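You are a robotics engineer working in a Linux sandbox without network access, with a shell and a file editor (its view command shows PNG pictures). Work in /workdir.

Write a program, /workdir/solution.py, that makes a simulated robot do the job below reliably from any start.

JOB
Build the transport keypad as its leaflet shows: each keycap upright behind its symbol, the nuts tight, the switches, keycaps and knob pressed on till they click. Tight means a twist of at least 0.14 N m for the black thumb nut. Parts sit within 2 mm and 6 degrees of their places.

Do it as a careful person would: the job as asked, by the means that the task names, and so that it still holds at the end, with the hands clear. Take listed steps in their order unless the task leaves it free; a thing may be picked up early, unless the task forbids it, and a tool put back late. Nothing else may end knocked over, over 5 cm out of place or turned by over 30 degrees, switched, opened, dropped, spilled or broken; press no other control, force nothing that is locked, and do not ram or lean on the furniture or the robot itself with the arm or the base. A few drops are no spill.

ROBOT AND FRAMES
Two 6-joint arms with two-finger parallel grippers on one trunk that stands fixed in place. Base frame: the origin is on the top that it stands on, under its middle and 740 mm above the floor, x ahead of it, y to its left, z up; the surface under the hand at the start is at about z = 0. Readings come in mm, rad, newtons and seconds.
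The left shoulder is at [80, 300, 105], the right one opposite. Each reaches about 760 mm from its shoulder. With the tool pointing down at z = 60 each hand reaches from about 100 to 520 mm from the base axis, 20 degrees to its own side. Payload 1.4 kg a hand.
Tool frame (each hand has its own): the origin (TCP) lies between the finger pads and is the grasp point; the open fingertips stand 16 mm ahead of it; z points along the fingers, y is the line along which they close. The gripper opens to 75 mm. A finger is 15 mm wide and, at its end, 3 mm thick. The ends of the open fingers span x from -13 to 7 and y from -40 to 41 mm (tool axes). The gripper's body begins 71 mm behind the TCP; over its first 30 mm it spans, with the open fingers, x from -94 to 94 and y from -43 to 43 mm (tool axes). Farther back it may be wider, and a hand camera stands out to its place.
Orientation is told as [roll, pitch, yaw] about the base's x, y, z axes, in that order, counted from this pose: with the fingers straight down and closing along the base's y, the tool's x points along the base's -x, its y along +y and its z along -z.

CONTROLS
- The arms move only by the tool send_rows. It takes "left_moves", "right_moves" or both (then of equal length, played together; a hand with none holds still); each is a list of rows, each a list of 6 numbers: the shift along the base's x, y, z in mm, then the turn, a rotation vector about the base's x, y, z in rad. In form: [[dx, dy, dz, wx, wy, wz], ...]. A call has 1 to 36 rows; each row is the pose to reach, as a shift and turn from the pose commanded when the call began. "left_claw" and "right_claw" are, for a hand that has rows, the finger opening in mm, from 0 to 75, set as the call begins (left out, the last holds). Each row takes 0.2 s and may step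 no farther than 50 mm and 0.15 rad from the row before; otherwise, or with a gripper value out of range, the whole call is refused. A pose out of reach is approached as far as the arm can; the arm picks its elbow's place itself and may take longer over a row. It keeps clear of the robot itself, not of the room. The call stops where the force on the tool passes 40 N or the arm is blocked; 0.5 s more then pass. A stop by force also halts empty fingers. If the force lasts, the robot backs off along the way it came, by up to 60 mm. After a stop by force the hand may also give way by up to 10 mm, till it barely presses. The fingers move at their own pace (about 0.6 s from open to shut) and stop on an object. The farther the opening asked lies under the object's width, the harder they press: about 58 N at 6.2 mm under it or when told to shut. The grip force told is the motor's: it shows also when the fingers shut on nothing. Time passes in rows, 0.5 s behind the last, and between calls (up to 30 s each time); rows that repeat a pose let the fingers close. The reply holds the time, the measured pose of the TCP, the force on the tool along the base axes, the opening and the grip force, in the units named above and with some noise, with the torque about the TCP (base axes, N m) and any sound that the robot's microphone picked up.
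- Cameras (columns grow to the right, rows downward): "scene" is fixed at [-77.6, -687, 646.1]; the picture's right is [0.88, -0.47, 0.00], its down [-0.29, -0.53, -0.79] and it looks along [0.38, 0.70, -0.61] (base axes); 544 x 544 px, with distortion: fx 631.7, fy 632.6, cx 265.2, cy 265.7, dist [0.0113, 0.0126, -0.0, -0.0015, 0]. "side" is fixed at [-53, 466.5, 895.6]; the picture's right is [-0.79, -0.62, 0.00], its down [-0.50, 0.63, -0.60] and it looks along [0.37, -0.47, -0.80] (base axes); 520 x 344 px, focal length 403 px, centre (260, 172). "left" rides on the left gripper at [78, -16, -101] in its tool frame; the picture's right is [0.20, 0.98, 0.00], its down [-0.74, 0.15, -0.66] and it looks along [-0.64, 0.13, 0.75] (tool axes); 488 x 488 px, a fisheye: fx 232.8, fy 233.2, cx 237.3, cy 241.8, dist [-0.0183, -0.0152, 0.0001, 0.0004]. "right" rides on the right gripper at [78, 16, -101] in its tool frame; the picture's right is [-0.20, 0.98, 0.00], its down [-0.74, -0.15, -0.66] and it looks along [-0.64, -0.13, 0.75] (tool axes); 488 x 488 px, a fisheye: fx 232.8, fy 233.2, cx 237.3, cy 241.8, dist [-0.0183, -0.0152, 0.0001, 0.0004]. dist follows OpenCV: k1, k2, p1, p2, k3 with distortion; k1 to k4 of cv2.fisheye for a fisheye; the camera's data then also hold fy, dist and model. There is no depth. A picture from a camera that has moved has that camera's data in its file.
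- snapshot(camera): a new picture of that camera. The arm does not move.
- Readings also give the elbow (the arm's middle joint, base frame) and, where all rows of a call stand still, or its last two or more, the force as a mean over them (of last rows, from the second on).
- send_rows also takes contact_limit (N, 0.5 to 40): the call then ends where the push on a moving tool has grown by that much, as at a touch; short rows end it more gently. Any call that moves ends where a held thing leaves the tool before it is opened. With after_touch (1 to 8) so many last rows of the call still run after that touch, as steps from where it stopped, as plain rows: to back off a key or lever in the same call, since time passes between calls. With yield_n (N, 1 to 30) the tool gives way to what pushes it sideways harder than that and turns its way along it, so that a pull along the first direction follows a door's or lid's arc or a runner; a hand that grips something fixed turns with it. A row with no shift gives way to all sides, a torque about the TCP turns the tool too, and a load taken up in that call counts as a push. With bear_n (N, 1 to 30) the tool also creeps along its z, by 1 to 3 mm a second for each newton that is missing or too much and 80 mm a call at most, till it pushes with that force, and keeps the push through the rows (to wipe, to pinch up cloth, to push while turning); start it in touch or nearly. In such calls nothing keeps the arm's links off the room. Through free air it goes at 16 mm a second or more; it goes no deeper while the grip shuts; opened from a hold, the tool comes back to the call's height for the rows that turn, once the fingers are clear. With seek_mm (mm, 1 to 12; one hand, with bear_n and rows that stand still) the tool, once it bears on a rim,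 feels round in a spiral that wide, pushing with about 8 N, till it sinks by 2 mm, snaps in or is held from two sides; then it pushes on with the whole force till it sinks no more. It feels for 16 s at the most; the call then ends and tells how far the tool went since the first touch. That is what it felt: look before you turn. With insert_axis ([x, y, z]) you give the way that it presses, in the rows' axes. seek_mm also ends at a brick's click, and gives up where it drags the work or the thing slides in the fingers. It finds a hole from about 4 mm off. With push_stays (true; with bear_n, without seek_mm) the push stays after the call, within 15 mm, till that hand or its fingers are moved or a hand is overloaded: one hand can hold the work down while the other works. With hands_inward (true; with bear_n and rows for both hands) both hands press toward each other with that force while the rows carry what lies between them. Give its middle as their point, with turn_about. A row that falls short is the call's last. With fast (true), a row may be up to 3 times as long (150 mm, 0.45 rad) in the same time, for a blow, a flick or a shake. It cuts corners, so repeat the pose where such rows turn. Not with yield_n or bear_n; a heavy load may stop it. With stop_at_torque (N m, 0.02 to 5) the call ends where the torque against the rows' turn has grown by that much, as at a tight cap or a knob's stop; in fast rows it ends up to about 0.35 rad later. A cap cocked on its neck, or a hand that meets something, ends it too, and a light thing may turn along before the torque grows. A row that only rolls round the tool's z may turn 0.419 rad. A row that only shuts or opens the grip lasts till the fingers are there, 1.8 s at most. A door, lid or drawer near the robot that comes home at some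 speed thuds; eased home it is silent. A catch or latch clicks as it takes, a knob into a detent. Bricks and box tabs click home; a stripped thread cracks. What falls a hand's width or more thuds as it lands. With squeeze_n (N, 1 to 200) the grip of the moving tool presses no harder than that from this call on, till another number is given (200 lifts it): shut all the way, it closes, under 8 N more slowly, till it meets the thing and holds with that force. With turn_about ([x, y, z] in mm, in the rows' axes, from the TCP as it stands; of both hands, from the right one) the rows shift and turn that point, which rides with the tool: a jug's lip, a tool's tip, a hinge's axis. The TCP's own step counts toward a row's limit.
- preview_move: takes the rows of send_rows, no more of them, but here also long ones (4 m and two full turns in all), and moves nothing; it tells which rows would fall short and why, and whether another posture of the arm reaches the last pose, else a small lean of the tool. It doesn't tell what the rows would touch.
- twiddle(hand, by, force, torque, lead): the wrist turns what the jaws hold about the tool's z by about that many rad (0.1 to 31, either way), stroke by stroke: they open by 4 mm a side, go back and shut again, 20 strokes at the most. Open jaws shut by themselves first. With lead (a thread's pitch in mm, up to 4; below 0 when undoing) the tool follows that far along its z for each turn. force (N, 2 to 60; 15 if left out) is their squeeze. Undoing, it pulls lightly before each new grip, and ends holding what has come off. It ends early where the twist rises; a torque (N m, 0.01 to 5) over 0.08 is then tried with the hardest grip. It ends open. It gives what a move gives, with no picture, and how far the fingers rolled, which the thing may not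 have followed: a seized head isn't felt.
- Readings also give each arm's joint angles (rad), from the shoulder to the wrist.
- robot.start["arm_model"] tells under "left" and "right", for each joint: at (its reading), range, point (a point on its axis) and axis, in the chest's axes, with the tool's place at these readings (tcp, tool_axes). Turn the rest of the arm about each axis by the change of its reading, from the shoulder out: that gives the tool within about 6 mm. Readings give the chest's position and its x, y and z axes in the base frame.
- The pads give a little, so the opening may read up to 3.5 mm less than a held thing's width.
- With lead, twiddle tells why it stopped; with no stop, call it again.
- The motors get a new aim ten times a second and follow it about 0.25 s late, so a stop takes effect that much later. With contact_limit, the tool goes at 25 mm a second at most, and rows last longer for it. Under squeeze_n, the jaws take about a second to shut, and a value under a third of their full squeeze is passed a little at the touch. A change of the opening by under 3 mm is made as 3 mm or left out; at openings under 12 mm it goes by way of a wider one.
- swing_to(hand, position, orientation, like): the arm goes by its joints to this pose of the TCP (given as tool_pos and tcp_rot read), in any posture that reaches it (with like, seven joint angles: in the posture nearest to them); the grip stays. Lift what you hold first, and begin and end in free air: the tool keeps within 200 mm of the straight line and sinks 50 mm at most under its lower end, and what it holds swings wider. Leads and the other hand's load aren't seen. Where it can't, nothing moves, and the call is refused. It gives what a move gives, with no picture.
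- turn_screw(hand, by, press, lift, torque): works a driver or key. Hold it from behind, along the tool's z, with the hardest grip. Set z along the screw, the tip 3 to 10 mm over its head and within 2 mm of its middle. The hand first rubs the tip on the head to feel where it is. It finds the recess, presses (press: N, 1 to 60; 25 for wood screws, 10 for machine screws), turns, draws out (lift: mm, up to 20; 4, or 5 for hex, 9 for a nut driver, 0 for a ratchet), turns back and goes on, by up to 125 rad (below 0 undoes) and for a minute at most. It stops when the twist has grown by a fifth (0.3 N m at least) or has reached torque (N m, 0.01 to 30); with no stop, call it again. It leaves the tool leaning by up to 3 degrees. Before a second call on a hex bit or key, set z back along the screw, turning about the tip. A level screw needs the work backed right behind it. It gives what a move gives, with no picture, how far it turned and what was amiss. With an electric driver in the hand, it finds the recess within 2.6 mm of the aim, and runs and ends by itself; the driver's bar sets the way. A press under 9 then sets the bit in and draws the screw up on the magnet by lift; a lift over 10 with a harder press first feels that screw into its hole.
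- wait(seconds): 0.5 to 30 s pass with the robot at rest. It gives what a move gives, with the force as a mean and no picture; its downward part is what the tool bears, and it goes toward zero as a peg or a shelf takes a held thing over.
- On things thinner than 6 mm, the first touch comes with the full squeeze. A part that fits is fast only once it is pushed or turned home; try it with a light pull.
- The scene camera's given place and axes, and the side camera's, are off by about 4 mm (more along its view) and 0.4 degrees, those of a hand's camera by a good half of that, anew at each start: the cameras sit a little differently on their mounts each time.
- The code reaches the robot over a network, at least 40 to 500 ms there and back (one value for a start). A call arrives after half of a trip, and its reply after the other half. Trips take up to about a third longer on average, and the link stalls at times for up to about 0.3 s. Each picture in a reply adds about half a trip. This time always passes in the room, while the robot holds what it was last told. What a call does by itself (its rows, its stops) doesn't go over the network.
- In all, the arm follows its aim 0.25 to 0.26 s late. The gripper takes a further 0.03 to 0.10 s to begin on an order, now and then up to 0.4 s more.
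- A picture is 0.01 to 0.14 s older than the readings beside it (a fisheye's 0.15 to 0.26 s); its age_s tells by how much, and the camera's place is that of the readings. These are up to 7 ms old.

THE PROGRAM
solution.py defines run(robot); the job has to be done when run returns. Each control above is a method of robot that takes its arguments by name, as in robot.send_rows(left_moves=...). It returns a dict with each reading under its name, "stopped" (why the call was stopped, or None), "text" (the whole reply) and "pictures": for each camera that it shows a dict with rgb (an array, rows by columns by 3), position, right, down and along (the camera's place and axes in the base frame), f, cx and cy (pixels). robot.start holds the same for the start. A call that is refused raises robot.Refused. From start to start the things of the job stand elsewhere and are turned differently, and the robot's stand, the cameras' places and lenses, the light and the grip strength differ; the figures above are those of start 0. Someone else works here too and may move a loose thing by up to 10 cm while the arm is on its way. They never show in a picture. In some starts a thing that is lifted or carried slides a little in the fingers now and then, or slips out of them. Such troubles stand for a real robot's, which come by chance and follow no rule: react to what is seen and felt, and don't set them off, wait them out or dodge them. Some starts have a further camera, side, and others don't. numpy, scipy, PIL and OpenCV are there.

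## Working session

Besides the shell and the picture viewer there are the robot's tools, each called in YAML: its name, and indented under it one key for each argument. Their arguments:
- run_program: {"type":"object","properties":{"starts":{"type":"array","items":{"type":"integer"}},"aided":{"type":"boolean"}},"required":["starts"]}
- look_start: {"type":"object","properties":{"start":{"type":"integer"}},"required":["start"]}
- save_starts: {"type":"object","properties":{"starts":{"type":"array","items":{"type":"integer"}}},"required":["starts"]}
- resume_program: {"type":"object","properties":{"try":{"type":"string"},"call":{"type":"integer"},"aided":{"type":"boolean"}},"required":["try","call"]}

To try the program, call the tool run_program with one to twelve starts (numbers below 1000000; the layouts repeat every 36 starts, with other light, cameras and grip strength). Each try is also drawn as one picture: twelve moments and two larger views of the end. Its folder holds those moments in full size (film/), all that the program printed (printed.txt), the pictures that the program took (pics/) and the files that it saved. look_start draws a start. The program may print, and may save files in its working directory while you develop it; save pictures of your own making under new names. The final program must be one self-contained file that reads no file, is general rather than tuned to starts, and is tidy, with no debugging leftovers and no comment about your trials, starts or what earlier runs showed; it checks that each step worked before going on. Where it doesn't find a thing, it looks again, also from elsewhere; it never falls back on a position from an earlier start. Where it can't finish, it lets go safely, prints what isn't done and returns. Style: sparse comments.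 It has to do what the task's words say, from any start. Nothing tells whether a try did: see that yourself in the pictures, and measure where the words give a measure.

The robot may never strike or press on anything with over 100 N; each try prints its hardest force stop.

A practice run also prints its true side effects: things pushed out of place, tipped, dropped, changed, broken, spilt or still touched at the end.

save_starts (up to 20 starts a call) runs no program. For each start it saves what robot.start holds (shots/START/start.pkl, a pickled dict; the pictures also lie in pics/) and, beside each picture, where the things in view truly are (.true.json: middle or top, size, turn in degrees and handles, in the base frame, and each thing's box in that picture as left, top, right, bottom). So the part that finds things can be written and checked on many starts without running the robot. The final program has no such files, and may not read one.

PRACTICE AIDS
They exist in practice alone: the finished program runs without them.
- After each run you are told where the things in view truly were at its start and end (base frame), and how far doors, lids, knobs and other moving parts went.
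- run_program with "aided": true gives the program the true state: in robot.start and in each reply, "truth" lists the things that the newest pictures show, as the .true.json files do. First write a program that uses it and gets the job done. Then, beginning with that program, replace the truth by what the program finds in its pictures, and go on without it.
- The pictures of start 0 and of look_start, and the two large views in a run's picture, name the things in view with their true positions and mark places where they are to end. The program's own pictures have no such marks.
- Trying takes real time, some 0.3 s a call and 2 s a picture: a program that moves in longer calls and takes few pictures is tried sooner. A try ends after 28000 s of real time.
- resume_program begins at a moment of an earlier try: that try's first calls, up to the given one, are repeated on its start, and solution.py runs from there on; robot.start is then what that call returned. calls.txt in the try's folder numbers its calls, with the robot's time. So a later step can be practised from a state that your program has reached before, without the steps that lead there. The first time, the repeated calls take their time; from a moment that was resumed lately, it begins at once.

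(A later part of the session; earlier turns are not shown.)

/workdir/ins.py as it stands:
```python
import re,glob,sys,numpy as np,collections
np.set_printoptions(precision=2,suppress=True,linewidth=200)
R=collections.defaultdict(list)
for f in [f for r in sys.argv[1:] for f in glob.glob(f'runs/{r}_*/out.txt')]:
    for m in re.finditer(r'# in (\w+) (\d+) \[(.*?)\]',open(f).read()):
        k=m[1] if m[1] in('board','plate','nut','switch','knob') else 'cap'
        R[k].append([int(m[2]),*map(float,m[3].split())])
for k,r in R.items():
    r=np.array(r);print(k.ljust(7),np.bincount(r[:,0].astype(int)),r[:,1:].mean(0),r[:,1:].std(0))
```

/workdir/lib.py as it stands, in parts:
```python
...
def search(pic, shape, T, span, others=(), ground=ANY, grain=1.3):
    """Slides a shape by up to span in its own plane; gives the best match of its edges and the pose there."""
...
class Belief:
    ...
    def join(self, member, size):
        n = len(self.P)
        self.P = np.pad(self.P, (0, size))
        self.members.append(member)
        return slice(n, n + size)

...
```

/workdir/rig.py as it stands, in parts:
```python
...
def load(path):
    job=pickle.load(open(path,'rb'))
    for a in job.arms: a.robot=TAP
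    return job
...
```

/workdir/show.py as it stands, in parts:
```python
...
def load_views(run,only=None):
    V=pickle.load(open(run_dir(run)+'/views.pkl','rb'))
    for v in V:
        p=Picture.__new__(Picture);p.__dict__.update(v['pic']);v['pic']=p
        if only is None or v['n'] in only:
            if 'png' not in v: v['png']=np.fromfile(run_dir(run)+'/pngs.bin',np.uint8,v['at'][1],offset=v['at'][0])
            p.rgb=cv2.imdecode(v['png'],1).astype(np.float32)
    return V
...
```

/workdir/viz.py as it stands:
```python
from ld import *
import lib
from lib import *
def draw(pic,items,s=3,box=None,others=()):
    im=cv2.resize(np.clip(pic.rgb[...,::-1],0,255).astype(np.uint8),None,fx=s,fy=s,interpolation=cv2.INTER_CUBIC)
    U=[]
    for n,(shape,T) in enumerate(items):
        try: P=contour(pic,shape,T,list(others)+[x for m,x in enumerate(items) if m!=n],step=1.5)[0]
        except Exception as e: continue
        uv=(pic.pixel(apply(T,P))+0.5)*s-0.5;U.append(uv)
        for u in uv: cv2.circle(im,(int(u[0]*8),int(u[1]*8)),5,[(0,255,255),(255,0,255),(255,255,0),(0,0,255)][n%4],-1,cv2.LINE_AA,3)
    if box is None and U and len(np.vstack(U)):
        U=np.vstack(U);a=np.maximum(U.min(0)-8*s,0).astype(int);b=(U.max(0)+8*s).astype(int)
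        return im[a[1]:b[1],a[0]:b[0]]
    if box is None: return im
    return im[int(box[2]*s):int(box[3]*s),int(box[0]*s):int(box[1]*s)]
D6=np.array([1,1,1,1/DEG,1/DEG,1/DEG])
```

```bash
cd /workdir; python3 - <<'E'
from show import *
V=[v['n'] for v in load_views('25:376',[])];print([n for n in V if 760<n<830])
V=[v['n'] for v in load_views('25:387',[])];print([n for n in V if 730<n<830])
E
```

```text
[764, 766, 769, 771, 773, 786, 788, 790, 792, 794, 796, 798, 800, 802, 804, 807, 809, 811, 813, 815, 817, 819, 822, 824, 826, 828]
[732, 734, 738, 744, 746, 748, 750, 752, 754, 756, 758, 760, 762, 764, 766, 768, 770, 772, 775, 777, 780, 782]
```

```bash
cd /workdir; python3 show.py -s -p 25:376 786 788 804; cp v/a.png v/b.png; python3 show.py -s -p 25:387 738 744 746 748 750 752;  python3 - <<'E'
import cv2,numpy as np
a=cv2.imread('/workdir/v/a.png');b=cv2.imread('/workdir/v/b.png');cv2.imwrite('/workdir/v/a.png',np.vstack([b,a]))
E
```

```text
(no output)
```

View /workdir/v/a.png

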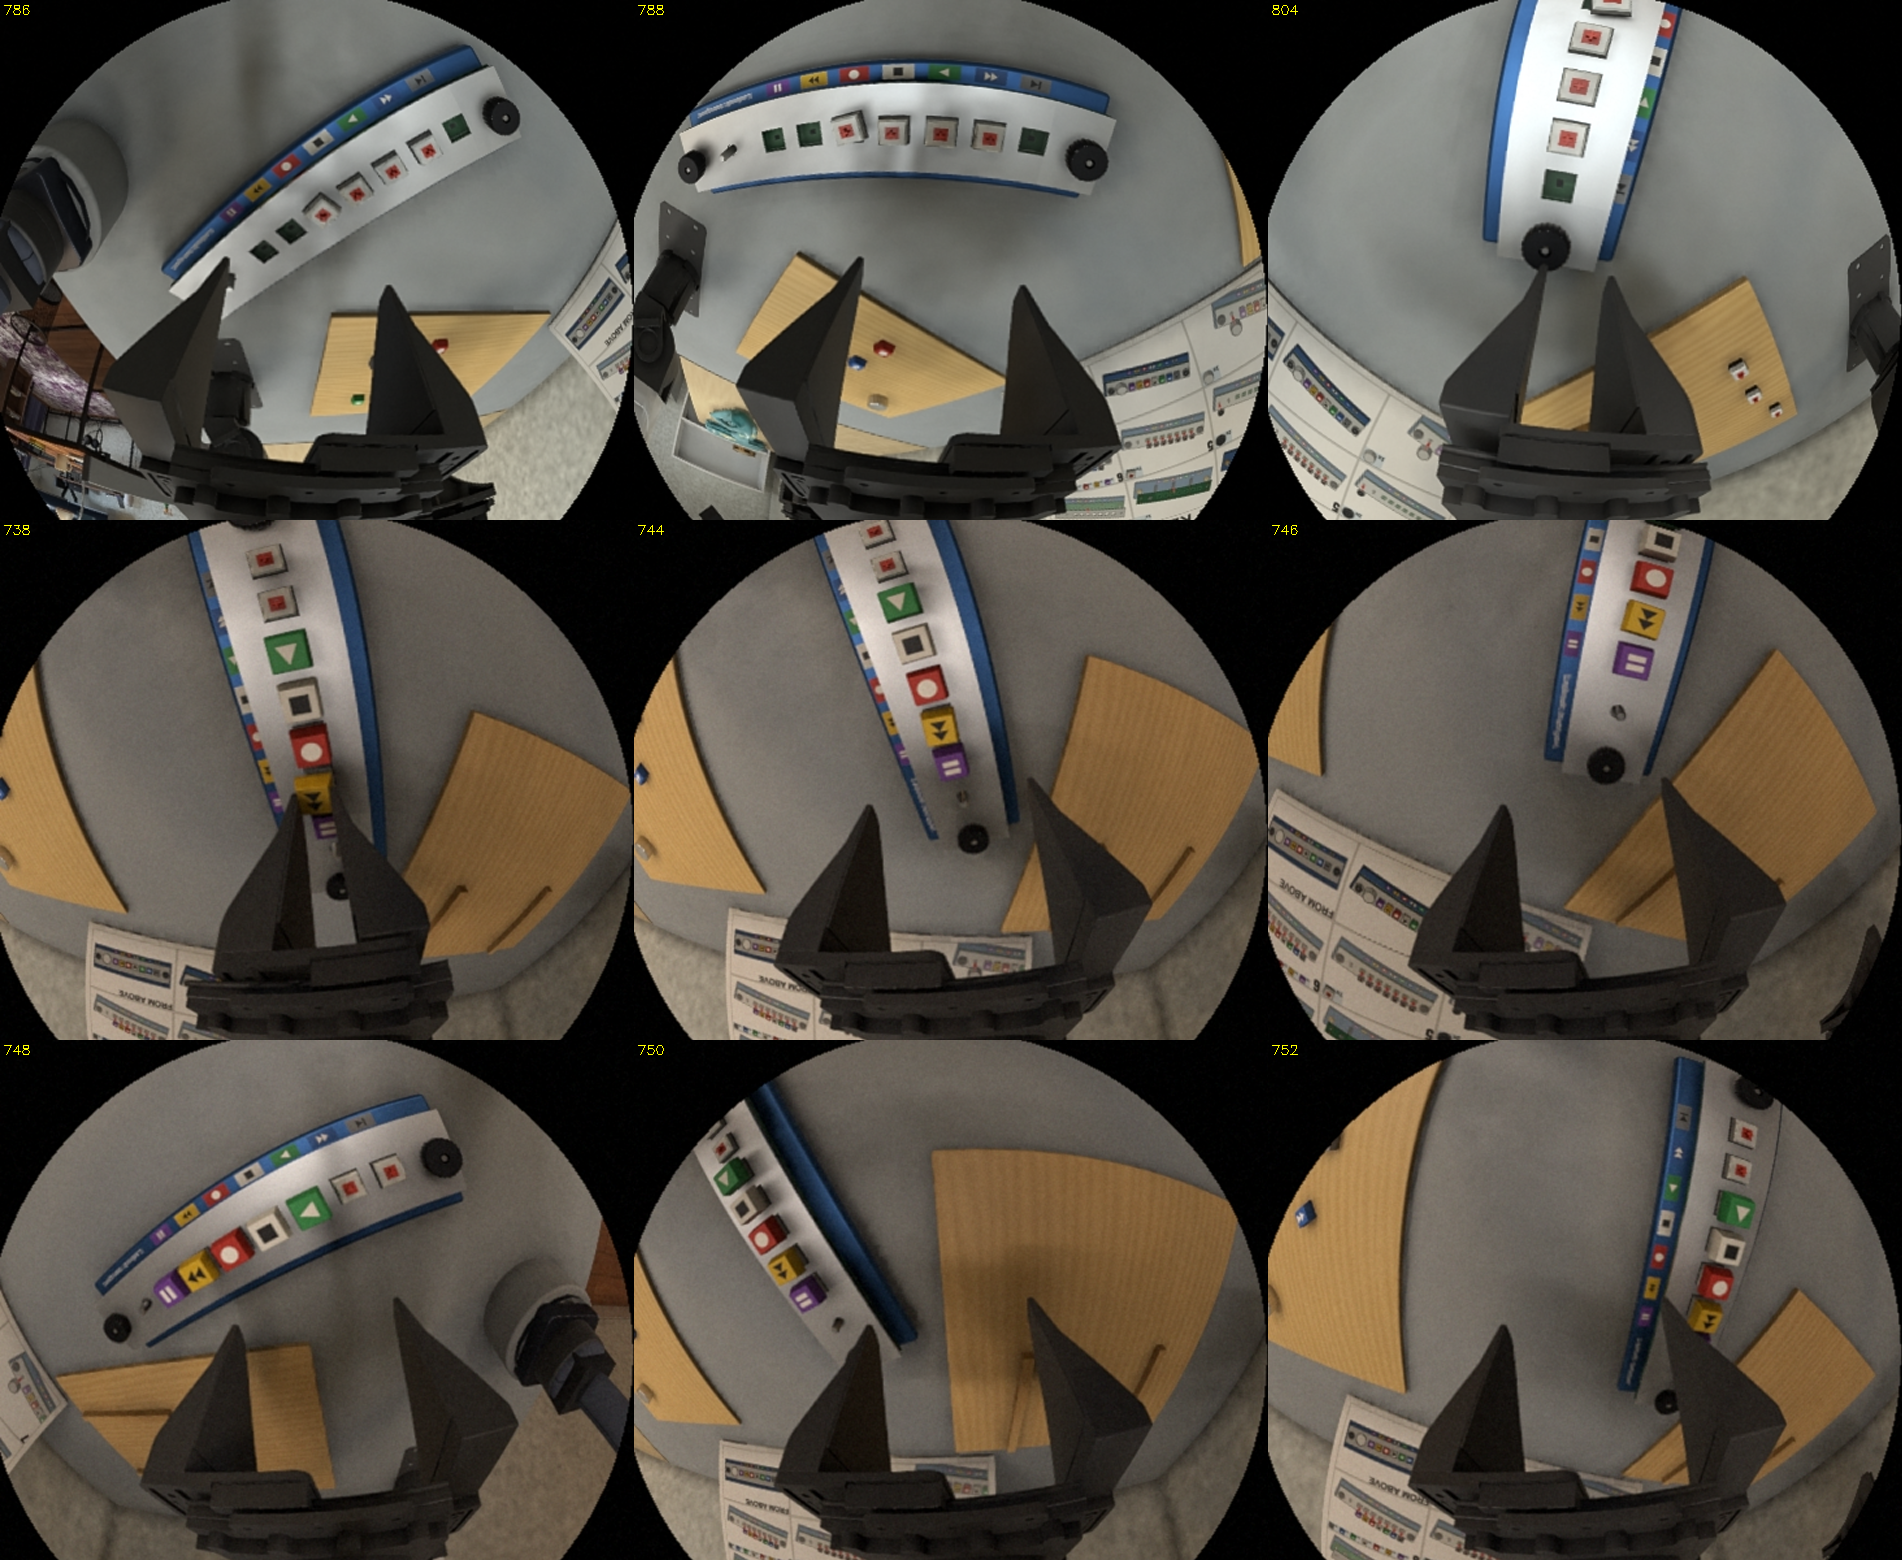

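```bash
cd /workdir; for f in runs/*/out.txt; do grep -B6 "slipped out" $f | awk -v f=$f '/DROP/{d=1} /# grip/{g=$0} /^\[[0-9]* t[0-9]*\] [lr] /{l=$0} /slipped out/{ if(!d) print substr(f,6,13), substr($0,1,42), "|", substr(l,1,48), substr(l,index(l," w "),40); d=0}'; done; echo; grep -H "fit \(switch\|nut\|knob\|red\|blue\|green\|white\|grey\|yellow\|purple\|board\|plate\) " runs/02[145]*/out.txt | head -0; ls runs/025_start387; sed -n 730,745p runs/025_start387/calls.txt | cut -c1-200
```

```text
018_start278/ [79 t180] !! the board slipped out; trying | [79 t180] l 1  [166.5  37.6  49.3] y-122.3 t12.4  w 3.50 0.00 stopped in row 1 (left hand
021_start293/ [50 t122] !! the base slipped out; trying  | [50 t122] l 33  [256.1  79.6  74.4] y-6.4 t0.9 F  w 0.00 39.00 stopped in row 10 (left ha
021_start293/ [122 t231] !! the plate slipped out; tryin | [122 t231] l 36  [383.1 387.1  87.9] y-90.7 t0.6  w 9.30 0.00 stopped in row 5 (left hand
021_start293/ [713 t1155] !! the white slipped out; tryi | [713 t1155] r 25  [234.  -77.6  89.2] y23.6 t0.4  w 0.00 0.00 stopped in row 17 (right ha
023_start297/ [137 t244] !! the yellow slipped out | [137 t244] r 6 {'n': 30, 'claw': 0.0} [ 331.6 -2  w 0.00 0.10
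024_start330/ [50 t106] !! the base slipped out; trying  | [50 t106] r 13  [239.8 -89.   66.7] y7.9 t1.0 F   w 0.00 36.50 stopped in row 10 (right h
024_start336/ [969 t1412] !! the switch slipped out; try | [969 t1412] l 23  [246.1 133.3  72.6] y-3.2 t0.7  w 0.00 41.30 stopped in row 17 (left ha
024_start336/ [1029 t1501] !! the white slipped out; try | [1029 t1501] r 15  [232.3  58.8  67.3] y10.0 t0.  w 0.00 6.70 stopped in row 15 (right ha
025_start376/ [783 t1104] !! the switch slipped out; try | [783 t1104] l 21  [194.9 -26.1  77.3] y39.9 t0.7  w 2.70 35.40
025_start377/ [99 t182] !! the plate slipped out; trying | [99 t182] l 25  [334.6 173.4  90.7] y-54.7 t0.8   w 20.10 0.10 stopped in row 13 (left ha
025_start387/ [741 t1144] !! the yellow slipped out; try | [741 t1144] r 1  [248.  -69.7  62.7] y21.0 t0.4   w 0.00 6.10 stopped in row 1 (right han

calls.pkl
calls.txt
film
film.png
out.txt
pics
pngs.bin
printed.txt
solution.py
views.pkl
730 1123.2 s snapshot
731 1128.7 s send_rows
732 1128.9 s snapshot
733 1130.8 s send_rows
734 1131.0 s snapshot
735 1132.1 s send_rows
736 1134.6 s send_rows
737 1140.5 s send_rows
738 1140.7 s snapshot
739 1141.9 s send_rows
740 1143.0 s send_rows
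741 1144.2 s send_rows
742 1145.1 s send_rows
743 1146.5 s send_rows
744 1146.8 s snapshot
745 1150.3 s send_rows
```

```bash
cd /workdir; cat > t54.py <<'E'
import re,glob
for f in sorted(glob.glob('runs/02[145]_*/out.txt')+glob.glob('runs/01[789]_*/out.txt')+glob.glob('runs/020_*/out.txt')):
    L=open(f).read().split('\n');held=None;out=[];n=0
    for i,l in enumerate(L):
        m=re.search(r'# grip (\w+) (\S+) \[(.*)\]',l)
        if m: held=m[1];g=m[3].split();n+=1;w0=re.search(r' w (\S+)',L[i-1])[1];continue
        if not held: continue
        m=re.search(r' w (\S+) (\S+)',l)
        if m: w=m[1]
        if 'claw' in l or '!!' in l: held=None;continue
        m=re.search(r'fit %s (\S+) (\d+) s(\d+) \[(.*?)\]'%held,l)
        if m:
            if int(m[3])>14: out.append('%s %s s%s [%s] w %s>%s gz %s'%(l.split()[0],held,m[3],' '.join('%.1f'%float(x) for x in m[4].split()),w0,w,g[2]))
            held=None
    if out: print(f[5:18],n);[print('    ',o) for o in out]
E
python3 t54.py
```

```text
018_start278/ 5
     [74 board s29 [-4.6 1.3 -0.2 -4.1 2.7 0.8] w 49.40>49.40 gz 0.88
021_start288/ 20
     [455 switch s19 [-0.8 5.3 5.8 -3.7 0.2 -0.1] w 13.30>12.90 gz 0.96
     [599 white s20 [1.0 3.3 8.3 1.4 0.2 -0.2] w 17.00>17.00 gz 2.14
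021_start289/ 21
     [426 switch s31 [-1.2 7.4 8.6 -4.0 0.4 -0.7] w 13.10>13.10 gz -0.08
     [463 switch s16 [0.8 -4.8 5.1 2.5 -0.1 -0.7] w 13.10>13.10 gz -0.15
     [499 switch s20 [1.0 -5.8 7.0 3.6 -0.2 -0.3] w 13.10>13.10 gz 0.11
     [520 switch s23 [1.1 -6.4 7.5 3.2 -0.1 -0.6] w 13.10>13.10 gz 0.4
021_start290/ 20
     [511 switch s18 [-6.0 -0.9 7.0 -0.3 -2.8 -0.8] w 12.90>12.90 gz 0.23
     [641 switch s19 [-5.9 -0.9 6.6 -0.3 -3.0 -0.8] w 12.90>12.90 gz -0.03
021_start292/ 20
     [518 switch s17 [1.0 -6.0 7.1 2.8 -1.0 -0.3] w 13.90>13.90 gz 1.25
     [542 switch s16 [0.9 -5.3 5.8 2.9 -0.4 -0.8] w 13.20>13.20 gz -0.08
021_start293/ 18
     [522 switch s16 [0.3 -0.6 4.2 -1.7 0.0 -0.2] w 13.10>13.10 gz 0.19
     [545 switch s26 [0.8 -6.6 7.0 3.7 -0.4 -0.9] w 13.10>13.10 gz 0.69
021_start296/ 15
     [474 switch s26 [-7.1 -1.1 7.9 0.0 -3.6 -0.4] w 13.00>13.00 gz 0.43
021_start297/ 20
     [393 switch s15 [0.6 -4.3 4.5 3.4 -0.2 -0.6] w 13.00>13.00 gz 0.31
     [506 switch s17 [0.7 -5.0 5.4 3.6 -0.2 -0.0] w 13.00>13.00 gz 0.76
     [529 switch s18 [0.8 -5.3 5.8 3.7 -0.0 -0.1] w 13.00>13.00 gz 0.48
021_start298/ 21
     [531 switch s17 [-5.2 -0.7 6.0 -0.3 -3.6 -0.5] w 13.30>13.30 gz 1.46
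021_start299/ 20
     [443 switch s20 [-0.8 5.7 6.1 -3.7 0.4 0.1] w 13.20>13.20 gz 0.28
021_start301/ 20
     [479 switch s21 [-0.8 5.7 6.2 -3.9 0.4 -0.2] w 13.00>13.00 gz 0.5
     [528 switch s17 [-4.9 -0.6 5.1 -0.3 -3.6 -0.4] w 13.00>13.00 gz 0.32
     [633 white s22 [-5.0 0.7 4.2 0.4 -3.4 -0.4] w 17.10>17.10 gz 0.77
021_start314/ 20
     [430 switch s19 [-0.7 5.1 5.5 -3.6 0.4 -0.2] w 13.00>13.00 gz -0.2
     [455 switch s18 [-5.2 -0.7 5.8 -0.0 -3.5 -0.6] w 13.10>13.10 gz 0.49
     [489 switch s17 [0.6 -4.9 5.4 3.8 -0.5 -0.3] w 13.00>13.00 gz -0.02
     [569 switch s25 [6.4 0.9 7.4 0.0 4.5 -0.3] w 13.00>13.00 gz 0.54
024_start331/ 34
     [1026 purple s16 [0.8 -0.0 2.0 1.4 1.6 -0.3] w 16.80>16.80 gz -1.46
024_start336/ 38
     [636 nut s46 [-4.0 -1.2 0.9 -0.1 -1.5 -0.1] w 20.50>20.50 gz -2.81
025_start372/ 21
     [760 switch s23 [-2.5 -0.9 7.8 0.7 0.8 0.1] w 13.10>13.10 gz 0.35
025_start387/ 18
     [738 yellow s32 [-0.8 -0.1 -3.4 0.0 -1.6 -1.1] w 17.00>15.00 gz 1.17
```

```bash
cd /workdir; python3 ins.py 025; python3 ins.py 021; grep "lowered nut" runs/025_start363/out.txt | cut -c1-100; f(){ awk -v a=$2 -v b=$3 '{n=substr($1,2)+0} n>=a && n<=b' runs/025_start$1/out.txt | cut -c1-150; }; f 376 0 60 | grep -v 'route\|spot\|unlike\|fit \(switch\|nut\|knob\|red\|blue\|green\|white\|grey\|yellow\|purple\|plate\|board\)' | sed 's/F \[.*//' | tail -62
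```

```text
board   [11  1] [-0.2   0.03  0.44 -0.04 -0.14  0.07] [0.81 0.43 0.6  0.3  0.3  0.12]
plate   [11] [ 0.32 -0.   -0.32  0.03  0.03 -0.02] [0.52 0.33 0.25 0.37 0.29 0.09]
nut     [18  2  0  1] [-0.09  0.15 -3.41 -0.18 -0.13 -0.01] [0.4  0.4  2.53 0.27 0.15 0.12]
switch  [51  5  1  1  1] [ 0.1   0.04  0.72 -0.    0.04  0.01] [0.53 0.43 0.53 0.39 0.24 0.15]
cap     [53] [-0.1  -0.23  1.56  0.    0.01  0.01] [0.49 0.45 0.4  0.47 0.43 0.32]
knob    [5 2] [-0.16 -0.24  0.8   0.34  0.15  0.  ] [0.36 0.27 0.75 0.41 0.36 0.23]
board   [12] [-0.26  0.15  0.24 -0.01 -0.06 -0.  ] [0.45 0.36 0.41 0.15 0.11 0.07]
plate   [12] [ 0.01 -0.1   0.1   0.05 -0.09 -0.01] [0.39 0.35 0.39 0.17 0.14 0.07]
nut     [21  3] [ 0.01 -0.06 -4.66 -0.04 -0.19  0.01] [0.24 0.16 0.66 0.32 0.21 0.06]
switch  [63 12  3  1] [ 0.43  0.07  0.89  0.03  0.07 -0.  ] [0.63 0.38 0.43 0.27 0.28 0.17]
cap     [72  0  1] [-0.07 -0.03  1.63  0.02  0.06  0.02] [0.43 0.38 0.54 0.46 0.38 0.32]
knob    [8 1] [-0.14  0.13  0.96 -0.04  0.06  0.03] [0.7  0.2  1.03 0.64 0.42 0.32]
[149 t234] # lowered nut 11.66 [-0.31  0.06] [0. 0.] False
[160 t244] # lowered nut 11.31 [0.37 0.75] [0.6 0. ] False
[168 t251] # lowered nut 11.33 [ 0.6  -0.16] [ 0.6 -0.3] False
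[181 t263] # lowered nut 11.30 [-1.33  0.58] [-1.2  0. ] False
[189 t270] # lowered nut 11.29 [-0.85 -0.61] [-0.9 -0.6] False
[201 t281] # lowered nut 11.53 [-0.34 -0.36] [ 0.  -0.9] False
[215 t294] # lowered nut 11.92 [1.36 0.12] [1.5 0. ] False
[224 t302] # lowered nut 11.39 [-0.19 -0.82] [ 0.3 -0.9] False
[232 t309] # lowered nut 11.41 [ 0.72 -1.04] [ 0.9 -0.9] False
[269 t348] # lowered nut 12.45 [-0.62  0.93] [0. 0.] False
[277 t355] # lowered nut 12.36 [-0.37  0.35] [0. 0.] False
[285 t362] # lowered nut 11.48 [ 0.12 -0.31] [ 0.3 -0.3] False
[295 t372] # lowered nut 11.84 [0.43 0.34] [0.6 0.3] False
[306 t381] # lowered nut 12.03 [-0.84 -0.18] [-0.9 -0.3] False
[314 t388] # lowered nut 12.60 [0.99 0.48] [ 1.2 -0.3] False
[326 t398] # lowered nut 11.95 [ 0.32 -0.23] [ 0.9 -0.6] False
[334 t405] # lowered nut 11.91 [ 1.11 -0.31] [ 1.2 -0.6] False
[343 t413] # lowered nut 11.96 [-2.12  0.72] [-1.5  0.3] False
[381 t453] # lowered nut 12.29 [0.11 0.25] [0. 0.] False
[395 t465] # lowered nut 5.19 [-0.54 -0.2 ] [-0.6 -0.3] False
[525 t679] # lowered nut 4.19 [-0.03 -0.13] [0. 0.] False
[31 t74]   fit rack 0.79 162 s20 [18.14 12.51  3.35 -0.44 -0.87  4.37] sd [8.98 8.87 0.87] 0.10s
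[32 t80] l 9 {'claw': 75.0} [427.3 342.1 108.9] y39.8 t11.1 
[34 t87] l 14 {'claw': 75.0} [298.3  56.3  87.6] y-13.8 t11.5 
[35 t87]   fit base 0.89 523 s88 [ 7.35  5.88  0.86  0.46  0.68 -0.55] sd [1.22 1.04 0.82] 0.04s
[35 t87]   fit base 0.89 522 s29 [ 7.36  5.85  0.81  0.19  0.7  -0.55] sd [2.34 2.25 0.82] 0.13s
[35 t87]   fit base 0.89 522 s11 [ 7.36  5.84  0.8   0.11  0.71 -0.55] sd [8.09 8.07 0.82] 0.13s
[35 t87]   fit base 0.89 522 s2 [-0.14  0.03  0.3   0.15  0.18 -0.  ] sd [0.22 0.15 0.29] 0.03s
[36 t92] l 12 {'claw': 75.0} [356.5  21.5  88.4] y-75.7 t10.8 
[37 t92]   fit base 0.90 517 s37 [-2.59  3.62  0.56  0.6   1.45 -0.07] sd [1.13 0.95 0.77] 0.03s
[37 t92]   fit base 0.90 516 s28 [-2.58  3.61  0.51  0.41  1.44 -0.07] sd [2.3  2.21 0.77] 0.10s
[37 t92]   fit base 0.90 516 s27 [-2.58  3.6   0.51  0.38  1.44 -0.07] sd [8.08 8.06 0.77] 0.11s
[37 t92]   fit base 0.90 517 s37 [-2.59  3.62  0.56  0.6   1.45 -0.07] sd [1.13 0.95 0.77] 0.03s
[37 t92]   fit base 0.90 516 s28 [-2.58  3.61  0.51  0.41  1.44 -0.07] sd [2.3  2.21 0.77] 0.11s
[37 t92]   fit base 0.90 516 s27 [-2.58  3.6   0.51  0.38  1.44 -0.07] sd [8.08 8.06 0.77] 0.11s
[37 t92] == find base cpu31
[38 t96] l 7 {'claw': 75.0} [324.6  28.4  89.6] y-78.8 t11.6 
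[39 t96]   fit base 0.89 555 s17 [-2.98 -0.59  0.02  0.04  1.1   0.31] sd [10.19 10.17  0.59] 0.13s
[39 t96] == set_base base cpu32
[39 t96] == find board cpu32
[40 t101] l 14 {'claw': 75.0} [467.  318.4  90.4] y-30.6 t10.8 
[41 t101]   fit rack 0.59 151 s43 [-0.69  9.63  2.01  0.05  0.81 -0.3 ] sd [1.51 1.72 0.73] 0.11s
[41 t101]   fit rack 0.59 152 s21 [-0.78 10.21  1.52 -0.15  0.58 -0.45] sd [2.5  2.64 0.73] 0.09s
[41 t101] == move_to base [ 205.  -30.    0.   -0.   -0. -140.] cpu38
[41 t101] == pick left base ((0), (0)) cpu38
[42 t110] l 13 {'claw': 50.0} [340.1  42.4  56.3] y-13.6 t1.1 
[43 t110]   fit base 0.86 504 s30 [-1.41  0.06  4.54 -0.08  0.29  0.1 ] sd [0.92 0.86 0.9 ] 0.04s
[43 t110]   fit base 0.86 504 s29 [-1.41  0.06  4.54 -0.09  0.28  0.11] sd [2.2  2.18 0.9 ] 0.13s
[43 t110]   fit base 0.87 504 s29 [-1.41  0.06  4.54 -0.1   0.28  0.1 ] sd [8.05 8.05 0.9 ] 0.13s
[43 t110]   fit base 0.86 504 s30 [-1.41  0.06  4.54 -0.08  0.29  0.1 ] sd [0.92 0.86 0.9 ] 0.03s
[43 t110]   fit base 0.86 504 s29 [-1.41  0.06  4.54 -0.09  0.28  0.11] sd [2.2  2.18 0.9 ] 0.13s
[43 t110]   fit base 0.87 504 s29 [-1.41  0.06  4.54 -0.1   0.28  0.1 ] sd [8.05 8.05 0.9 ] 0.13s
[43 t110] !! the base is not where it was; trying again
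[44 t113] l 3  [336.5  44.3  66.9] y-13.7 t0.3 
[44 t113] == find base cpu39
[45 t116] l 14 {'claw': 75.0} [327.2  26.3  88.5] y-78.1 t11.4 
[46 t116]   fit base 0.88 553 s6 [-3.47 -0.05  0.34  0.02  0.61  0.74] sd [10.18 10.16  0.54] 0.13s
[46 t116] == set_base base cpu40
[46 t116] == move_to base [ 205.  -30.    0.   -0.   -0. -140.] cpu42
[46 t116] == pick left base ((0), (0)) cpu42
[47 t123] l 12 {'claw': 50.0} [325.8  40.9  52.3] y-15.3 t0.5 
[48 t123]   fit base 0.90 552 s62 [-7.13 -0.74  1.52  0.23  0.99 -0.34] sd [0.95 0.88 0.75] 0.06s
[48 t123]   fit base 0.90 552 s26 [-7.13 -0.75  1.53  0.25  0.97 -0.34] sd [2.21 2.18 0.75] 0.16s
[48 t123]   fit base 0.90 552 s20 [-7.14 -0.75  1.53  0.25  0.97 -0.34] sd [8.06 8.05 0.75] 0.13s
[48 t123]   fit base 0.90 551 s2 [-0.11 -0.01  0.15  0.09  0.2   0.  ] sd [0.18 0.14 0.26] 0.03s
[49 t125] l 5  [329.   39.   44.4] y-14.6 t0.9 
[50 t125]   fit base 0.89 542 s36 [ 3.34 -2.35  3.32 -0.28 -0.5  -0.  ] sd [0.78 0.43 0.59] 0.04s
[50 t125]   fit base 0.89 543 s27 [ 3.34 -2.35  3.3  -0.24 -0.49 -0.  ] sd [2.15 2.05 0.59] 0.13s
[50 t125]   fit base 0.89 543 s26 [ 3.34 -2.35  3.3  -0.23 -0.48 -0.  ] sd [8.04 8.01 0.59] 0.14s
[51 t127] l 1  [327.2  40.7  32. ] y-14.4 t0.4 
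[52 t128] l 1  [326.9  40.7  31.8] y-14.4 t0.4 
[53 t128] l 1  [327.4  41.8  30.6] y-14.2 t0.4 
[54 t129] l 1  [327.3  42.4  30.1] y-14.3 t0.4 
[55 t130] l 1  [325.5  45.   28.7] y-14.0 t0.4 
[56 t131] l 1  [325.9  44.7  29.1] y-14.3 t0.9 
[57 t132] l 1  [322.5  40.   29.4] y-14.9 t1.0 
[58 t133] l 1  [320.5  37.8  29.3] y-15.5 t1.0 
[58 t133] !! something is in the way of the fingers; trying again
[59 t134] l 3  [323.   38.4  41.2] y-14.8 t1.3 
[59 t134] == set_base base cpu43
[59 t134] == move_to base [ 205.  -30.    0.   -0.   -0. -140.] cpu46
[59 t134] == pick left base ((0), (0)) cpu46
[60 t138] l 4 {'claw': 50.0} [323.1  36.1  45.9] y-15.1 t0.7 
```

```bash
cd /workdir; f(){ awk -v a=$2 -v b=$3 '{n=substr($1,2)+0} n>=a && n<=b' runs/025_start$1/out.txt | cut -c1-150; }; f 376 0 34 | grep -v 'route\|spot\|unlike\|fit \(switch\|nut\|knob\|red\|blue\|green\|white\|grey\|yellow\|purple\)\| r [0-9]\|tray' | sed 's/F \[.*//'; python3 show.py -s 25:376 2 4 25 27 29 31
```

```text
[1 t2] l 8  [276.3 332.3 148.3] y8.5 t0.4 
[2 t2]   fit rack 0.76 239 s23 [ 2.26  4.28 -1.38 -4.41  6.23  0.45] sd [19.79 16.36 12.23] 0.07s
[2 t2]   fit rack 0.75 238 s21 [ 0.76 -0.71  2.64  0.01  0.1   0.05] sd [0.64 0.63 0.63] 0.02s
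[3 t9] l 23  [198.2 255.1 138.4] y-17.0 t3.4 
[4 t9]   fit rack 0.79 194 s77 [  5.46   3.43 -12.01   0.54   1.42  -0.  ] sd [3.43 3.86 1.83] 0.07s
[4 t9]   fit rack 0.79 194 s62 [  5.42   3.56 -12.01   0.38   1.49  -0.04] sd [3.97 4.35 1.83] 0.06s
[4 t9]   fit rack 0.80 194 s45 [  5.4    3.58 -12.03   0.35   1.53  -0.05] sd [8.7  8.88 1.83] 0.06s
[4 t9]   fit rack 0.79 194 s50 [  8.09  -5.13 -12.     0.36   1.55  -3.57] sd [11.15 11.22  1.82] 0.06s
[4 t9]   fit rack 0.79 194 s50 [  8.09  -5.13 -12.01   0.37   1.55  -3.57] sd [11.33 11.39  1.82] 0.06s
[4 t9]   fit rack 0.80 194 s47 [  8.1   -5.13 -12.01   0.37   1.55  -3.56] sd [13.72 13.78  1.82] 0.06s
[4 t9]   fit base 0.90 233 s23 [  6.03 -12.53 -11.78   0.99   1.85  -1.82] sd [11.71 11.13  2.94] 0.07s
[5 t13] l 11  [144.9 178.9 137.9] y-54.6 t3.3 
[7 t16] l 10  [268.6 297.6 129.5] y0.4 t1.4 
[24 t49] l 8 {'claw': 75.0} [402.1 321.5  87.2] y3.5 t11.6 
[25 t49]   fit rack 0.32 85 s38 [13.54 26.51  3.46  0.24 -1.46 -0.88] sd [5.41 5.3  2.68] 0.10s
[25 t49]   fit rack 0.33 87 s36 [13.89 27.    3.54  0.09 -1.32 -1.05] sd [5.77 5.66 2.68] 0.09s
[25 t49]   fit rack 0.34 91 s21 [17.84 28.36  2.91 -0.76 -0.3  -2.1 ] sd [9.66 9.6  2.68] 0.09s
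[25 t49]   fit board 0.87 328 s4 [-4.7  -1.35 12.67 12.67  6.02  1.68] sd [10.91 10.82  8.88] 0.10s
[25 t49]   fit plate 0.91 367 s19 [ 1.93 -2.52  8.62  0.09  0.47 -1.13] sd [10.63 10.72  2.78] 0.11s
[26 t58] l 11 {'claw': 75.0} [390.  199.2  88.8] y-49.8 t12.3 
[27 t58]   fit base 0.55 131 s105 [  8.37  10.14 -17.07   3.6    0.66   0.93] sd [2.18 3.22 2.52] 0.09s
[27 t58]   fit base 0.47 116 s52 [ 4.77 25.21 -7.62  1.83 -0.08  2.77] sd [2.96 3.79 2.52] 0.08s
[27 t58]   fit base 0.58 145 s14 [ 3.23 30.2  -4.69  0.76  0.43  1.46] sd [8.29 8.63 2.52] 0.09s
[27 t58]   fit board 0.49 160 s15 [ 6.42 -4.96  6.2   0.21 -1.48 -0.6 ] sd [2.54 3.03 2.06] 0.10s
[27 t58]   fit plate 0.01 2 s2 [-0.06  0.91  0.01 -0.03 -0.07  0.18] sd [0.37 0.62 0.69] 0.02s
[27 t58]   fit plate 0.71 186 s33 [-4.65 10.89 -0.71 -0.33  0.01  0.32] sd [2.03 2.09 0.69] 0.09s
[27 t58]   fit plate 0.72 186 s4 [-4.66 10.94 -0.77 -0.33  0.01  0.31] sd [8.01 8.02 0.69] 0.09s
[27 t58]   fit board 0.50 159 s2 [ 0.68  0.18 -0.1  -0.08 -0.08 -0.05] sd [0.62 0.18 0.39] 0.03s
[27 t58]   fit plate 0.71 185 s0 [-0.09  0.04 -0.12 -0.16  0.02  0.  ] sd [0.18 0.23 0.32] 0.02s
[28 t64] l 8 {'claw': 75.0} [266.5 203.   84.4] y-72.4 t0.8 
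[29 t64]   fit rack 0.83 164 s151 [27.19 20.78 -7.11 -0.76  1.65  3.24] sd [4.   3.97 1.16] 0.10s
[29 t64]   fit rack 0.83 164 s129 [27.19 20.85 -7.08 -0.79  1.67  3.24] sd [4.47 4.45 1.16] 0.08s
[29 t64]   fit rack 0.83 165 s66 [27.23 21.07 -7.   -0.9   1.73  3.22] sd [8.95 8.93 1.16] 0.09s
[29 t64]   fit rack 0.83 165 s39 [ 1.3  -2.55 -7.15 -0.87  1.75 -0.28] sd [10.24 10.25  1.29] 0.08s
[29 t64]   fit rack 0.83 165 s39 [ 1.29 -2.55 -7.15 -0.87  1.75 -0.28] sd [10.43 10.44  1.29] 0.09s
[29 t64]   fit rack 0.83 165 s39 [ 1.29 -2.55 -7.14 -0.87  1.75 -0.28] sd [12.99 13.    1.29] 0.09s
[29 t64]   fit base 0.88 195 s27 [ 0.63 -5.79 -1.55 -0.76  0.9  -0.85] sd [1.62 1.7  1.13] 0.09s
[29 t64]   fit base 0.88 196 s19 [ 0.61 -5.72 -1.5  -0.7   1.06 -1.11] sd [2.57 2.62 1.13] 0.09s
[29 t64]   fit board 0.44 97 s29 [-0.31 -6.37 -1.85 -0.37  0.06  0.09] sd [1.08 1.37 1.21] 0.02s
[29 t64]   fit board 0.50 109 s9 [-1.09 -6.9  -1.44 -0.1   0.08  0.87] sd [2.27 2.42 1.21] 0.09s
[29 t64]   fit plate 0.68 124 s32 [ 5.11  1.03 -2.04  0.03 -0.49  0.08] sd [0.96 0.83 0.6 ] 0.03s
[29 t64]   fit plate 0.68 123 s9 [ 5.22  0.38 -1.46  0.04 -0.24  0.4 ] sd [2.22 2.17 0.6 ] 0.08s
[29 t64]   fit board 0.50 113 s0 [-0.01  0.01 -0.02  0.04 -0.02  0.  ] sd [0.66 0.19 0.4 ] 0.02s
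[29 t64]   fit plate 0.68 126 s1 [-0.01  0.48 -0.53  0.03 -0.08 -0.06] sd [0.19 0.42 0.39] 0.02s
[30 t74] l 21 {'claw': 75.0} [272.4 346.5  82.7] y57.8 t0.2 
[31 t74]   fit rack 0.79 162 s40 [18.12 12.44  3.32 -0.38 -0.9   4.35] sd [4.08 3.82 0.87] 0.10s
[31 t74]   fit rack 0.79 162 s35 [18.12 12.45  3.33 -0.4  -0.89  4.35] sd [4.55 4.32 0.87] 0.09s
[31 t74]   fit rack 0.79 162 s20 [18.14 12.51  3.35 -0.44 -0.87  4.37] sd [8.98 8.87 0.87] 0.10s
[31 t74]   fit board 0.52 144 s134 [-11.06 -14.6    2.44  -0.24  -0.71  -0.77] sd [1.51 1.55 0.72] 0.09s
[31 t74]   fit board 0.81 211 s50 [  0.35 -15.     1.5   -0.16   0.29  -0.7 ] sd [2.51 2.53 0.72] 0.09s
[31 t74]   fit board 0.81 211 s14 [  0.45 -15.04   1.38  -0.12   0.33  -0.71] sd [8.14 8.15 0.72] 0.10s
[31 t74]   fit plate 0.04 6 s0 [ 0.67 -0.97 -0.11 -0.02 -0.02 -0.12] sd [1.33 1.34 0.32] 0.02s
[31 t74]   fit plate 0.49 93 s33 [ -6.47 -10.6    0.09   0.08   0.03  -0.52] sd [2.4  2.41 0.32] 0.09s
[31 t74]   fit plate 0.68 127 s6 [ 16.46 -10.87   0.09   0.08  -0.02  -0.55] sd [8.11 8.11 0.32] 0.08s
[31 t74]   fit board 0.82 212 s5 [-0.77  0.07  0.53 -0.05  0.29 -0.02] sd [0.51 0.15 0.31] 0.02s
[32 t80] l 9 {'claw': 75.0} [427.3 342.1 108.9] y39.8 t11.1 
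[33 t80]   fit board 0.24 82 s101 [-2.46  5.66 -2.59 -0.06  1.13  3.43] sd [1.38 1.57 0.76] 0.11s
[33 t80]   fit board 0.25 83 s26 [-2.5   6.12 -3.09  0.17  0.84  4.01] sd [2.43 2.55 0.76] 0.10s
[33 t80]   fit board 0.89 308 s29 [-2.8  12.32 -2.35  0.05  1.3   0.16] sd [8.12 8.15 0.76] 0.11s
[33 t80]   fit plate 0.55 162 s30 [-3.77 -3.15  1.23 -0.33  0.28  0.63] sd [1.48 1.25 0.65] 0.02s
[33 t80]   fit plate 0.89 270 s27 [-11.43  -3.19   0.7   -0.02   0.18   0.63] sd [2.49 2.36 0.65] 0.09s
[33 t80]   fit plate 0.89 270 s3 [-11.46  -3.2    0.77   0.02   0.11   0.62] sd [8.14 8.1  0.65] 0.10s
[33 t80]   fit board 0.24 82 s109 [-2.55  5.29 -2.62 -0.1   1.31  3.43] sd [1.32 1.51 0.55] 0.20s
[33 t80]   fit board 0.24 82 s34 [-2.58  5.76 -2.9   0.11  1.09  4.05] sd [2.4  2.51 0.55] 0.18s
[33 t80]   fit board 0.89 309 s38 [-2.77 11.82 -2.85  0.08  1.36  0.13] sd [8.11 8.14 0.55] 0.10s
[33 t80]   fit plate 0.73 303 s0 [ 0.02 -0.04  0.19  0.03  0.04  0.  ] sd [0.15 0.16 0.32] 0.03s
[34 t87] l 14 {'claw': 75.0} [298.3  56.3  87.6] y-13.8 t11.5 
```

View /workdir/v/a.png

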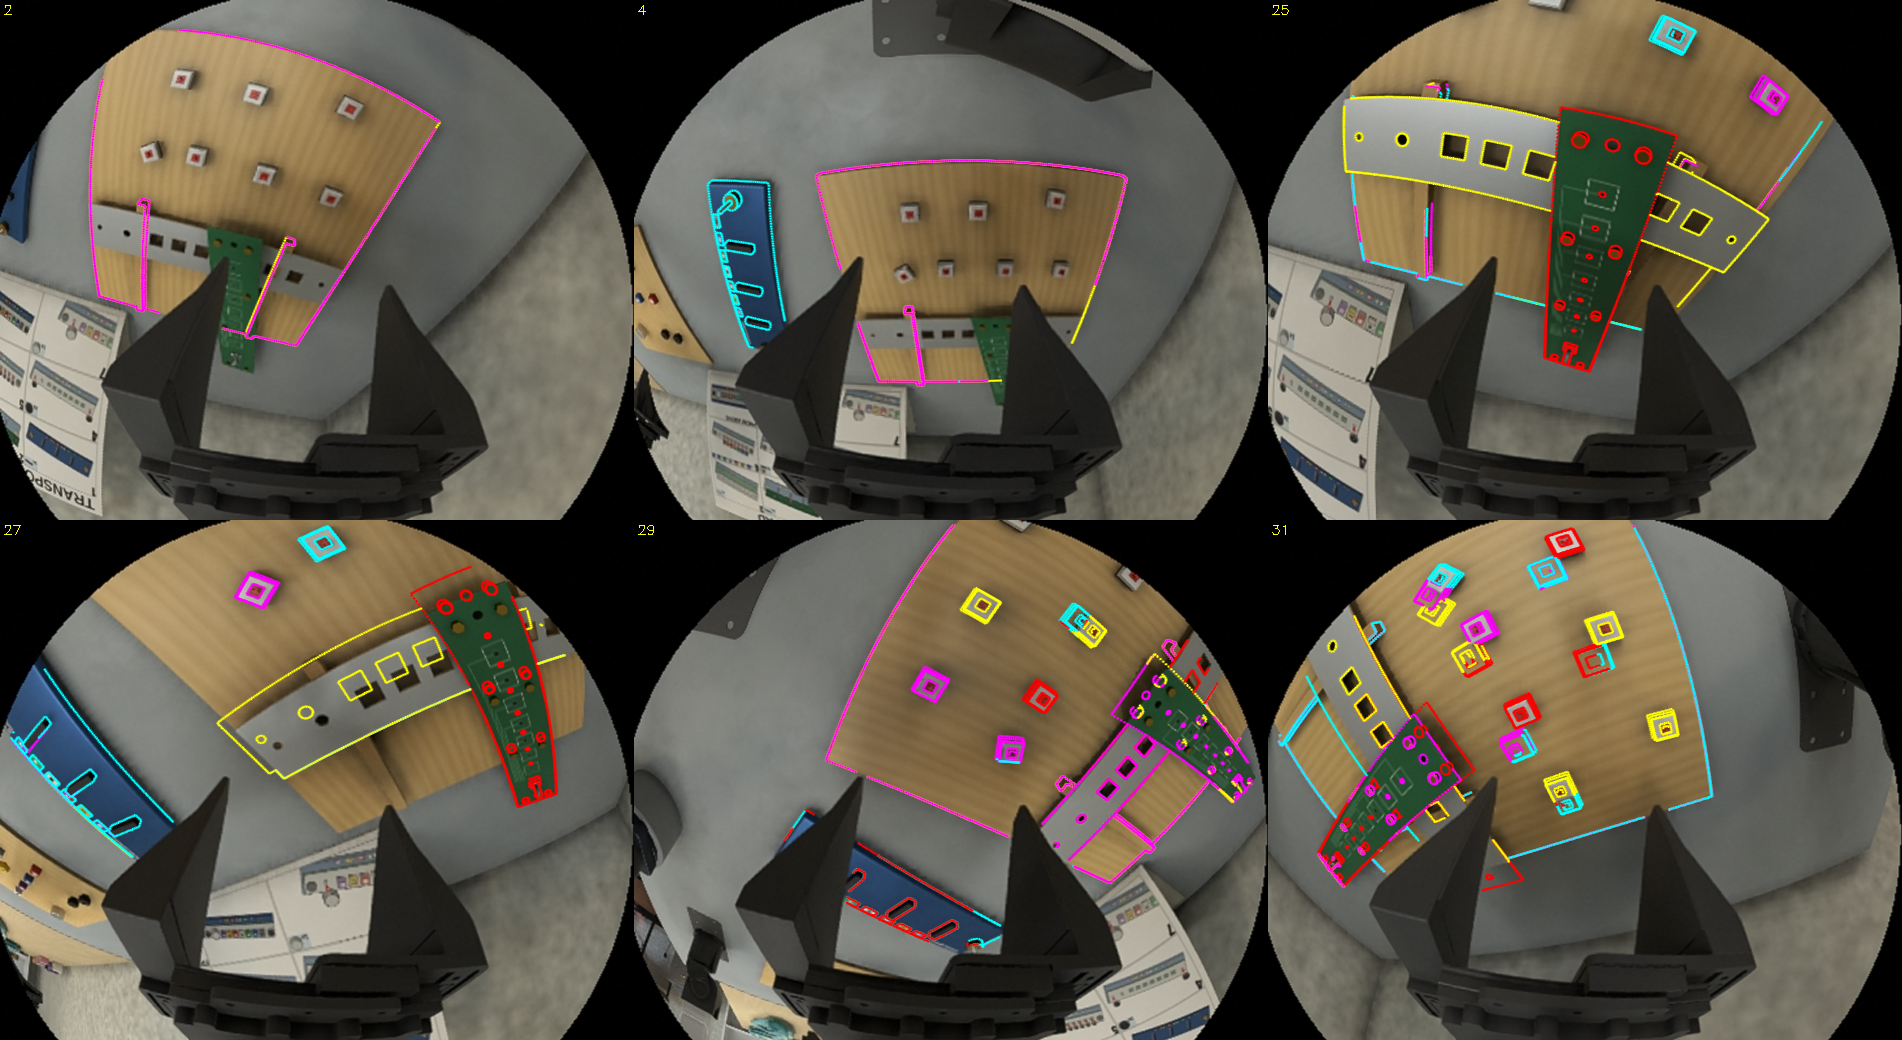

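```bash
cd /workdir; cat rp.py; ls shots | tr '\n' ' '; ls shots/0 shots/0/pics; python3 -c "
import json;d=json.load(open('shots/0/pics/000_scene.true.json'));print(str(d)[:700])"
```

```text
# rp.py RUN START... : replay the survey's pictures through the present code; logs in /tmp/rp/START/out.txt
import rig
from rig import *
from show import load_views,run_dir
from ev import compare
class FR: Refused=Exception
first=True
def replay(run,st):
    global first
    V=[v for v in load_views(f'{run}:{st}')];r=FR();r.start=pickle.load(open(run_dir(f'{run}:{st}')+'/calls.pkl','rb'))[0][2]
    os.makedirs(f'/tmp/rp/{st}',exist_ok=True);os.chdir(f'/tmp/rp/{st}');rig.VIEWS.clear()
    if first: tap(r);first=False
    else: rig.TAP=Tap(r)
    job=Job(r);V=[v for k,v in enumerate(V) if k not in(0,4)][:18];t0=time.process_time()
    def picture(arm):
        v=V.pop(0);assert v['name']==arm.name;arm.follow(v['read']);arm.play=v['play'];arm.width=v['width'];rig.TAP.n=v['n'];return v['pic']
    def visit(point,roll=0,arms=None):
        if not V: raise StopIteration
        return View(job.arms[V[0]['name']=='right'],job.things)
    Arm.picture=picture;Arm.move=lambda *a,**k:None;job.visit=visit
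    try: job.survey()
    except StopIteration: pass
    print(st,st%36,compare(st,[(t.kind,t.T) for t in job.things[2:]]),'%.0fs'%(time.process_time()-t0),flush=True)
    del job.visit;save('job',job);finish(job);return job
if __name__=='__main__':
    for st in sys.argv[2:]: replay(int(sys.argv[1]),int(st))
0 1 10 11 12 13 14 15 16 17 18 19 2 20 21 22 23 24 25 26 27 28 29 3 30 31 32 33 34 35 4 5 6 7 8 9 shots/0:
pics
start.pkl

shots/0/pics:
000_left.json
000_left.png
000_left.true.json
000_right.json
000_right.png
000_right.true.json
000_scene.json
000_scene.png
000_scene.true.json
000_side.json
000_side.png
000_side.true.json
{'time_s': 0.0, 'things': [{'name': 'keypad base', 'centre': [314.0, -1.0, 20.0], 'size': [262.0, 75.0, 40.0], 'yaw': 154.0, 'tilt': 0, 'foot_top_z': [0.0, 40.0], 'box': [188, 265, 357, 300]}, {'name': 'circuit board', 'centre': [488.0, 269.0, 21.0], 'size': [256.0, 50.0, 19.0], 'yaw': 162.0, 'tilt': 5, 'foot_top_z': [0.0, 43.0], 'box': [216, 170, 334, 185]}, {'name': 'switch plate', 'centre': [379.0, 267.0, 19.0], 'size': [256.0, 50.0, 2.0], 'yaw': -90.0, 'tilt': 0, 'foot_top_z': [18.0, 20.0], 'box': [194, 158, 268, 225]}, {'name': 'black thumb nut', 'centre': [437.0, -205.0, 15.0], 'size': [22.0, 22.0, 13.0], 'yaw': 101.0, 'tilt': 0, 'foot_top_z': [8.0, 21.0], 'box': [407, 322, 424, 336]},
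```

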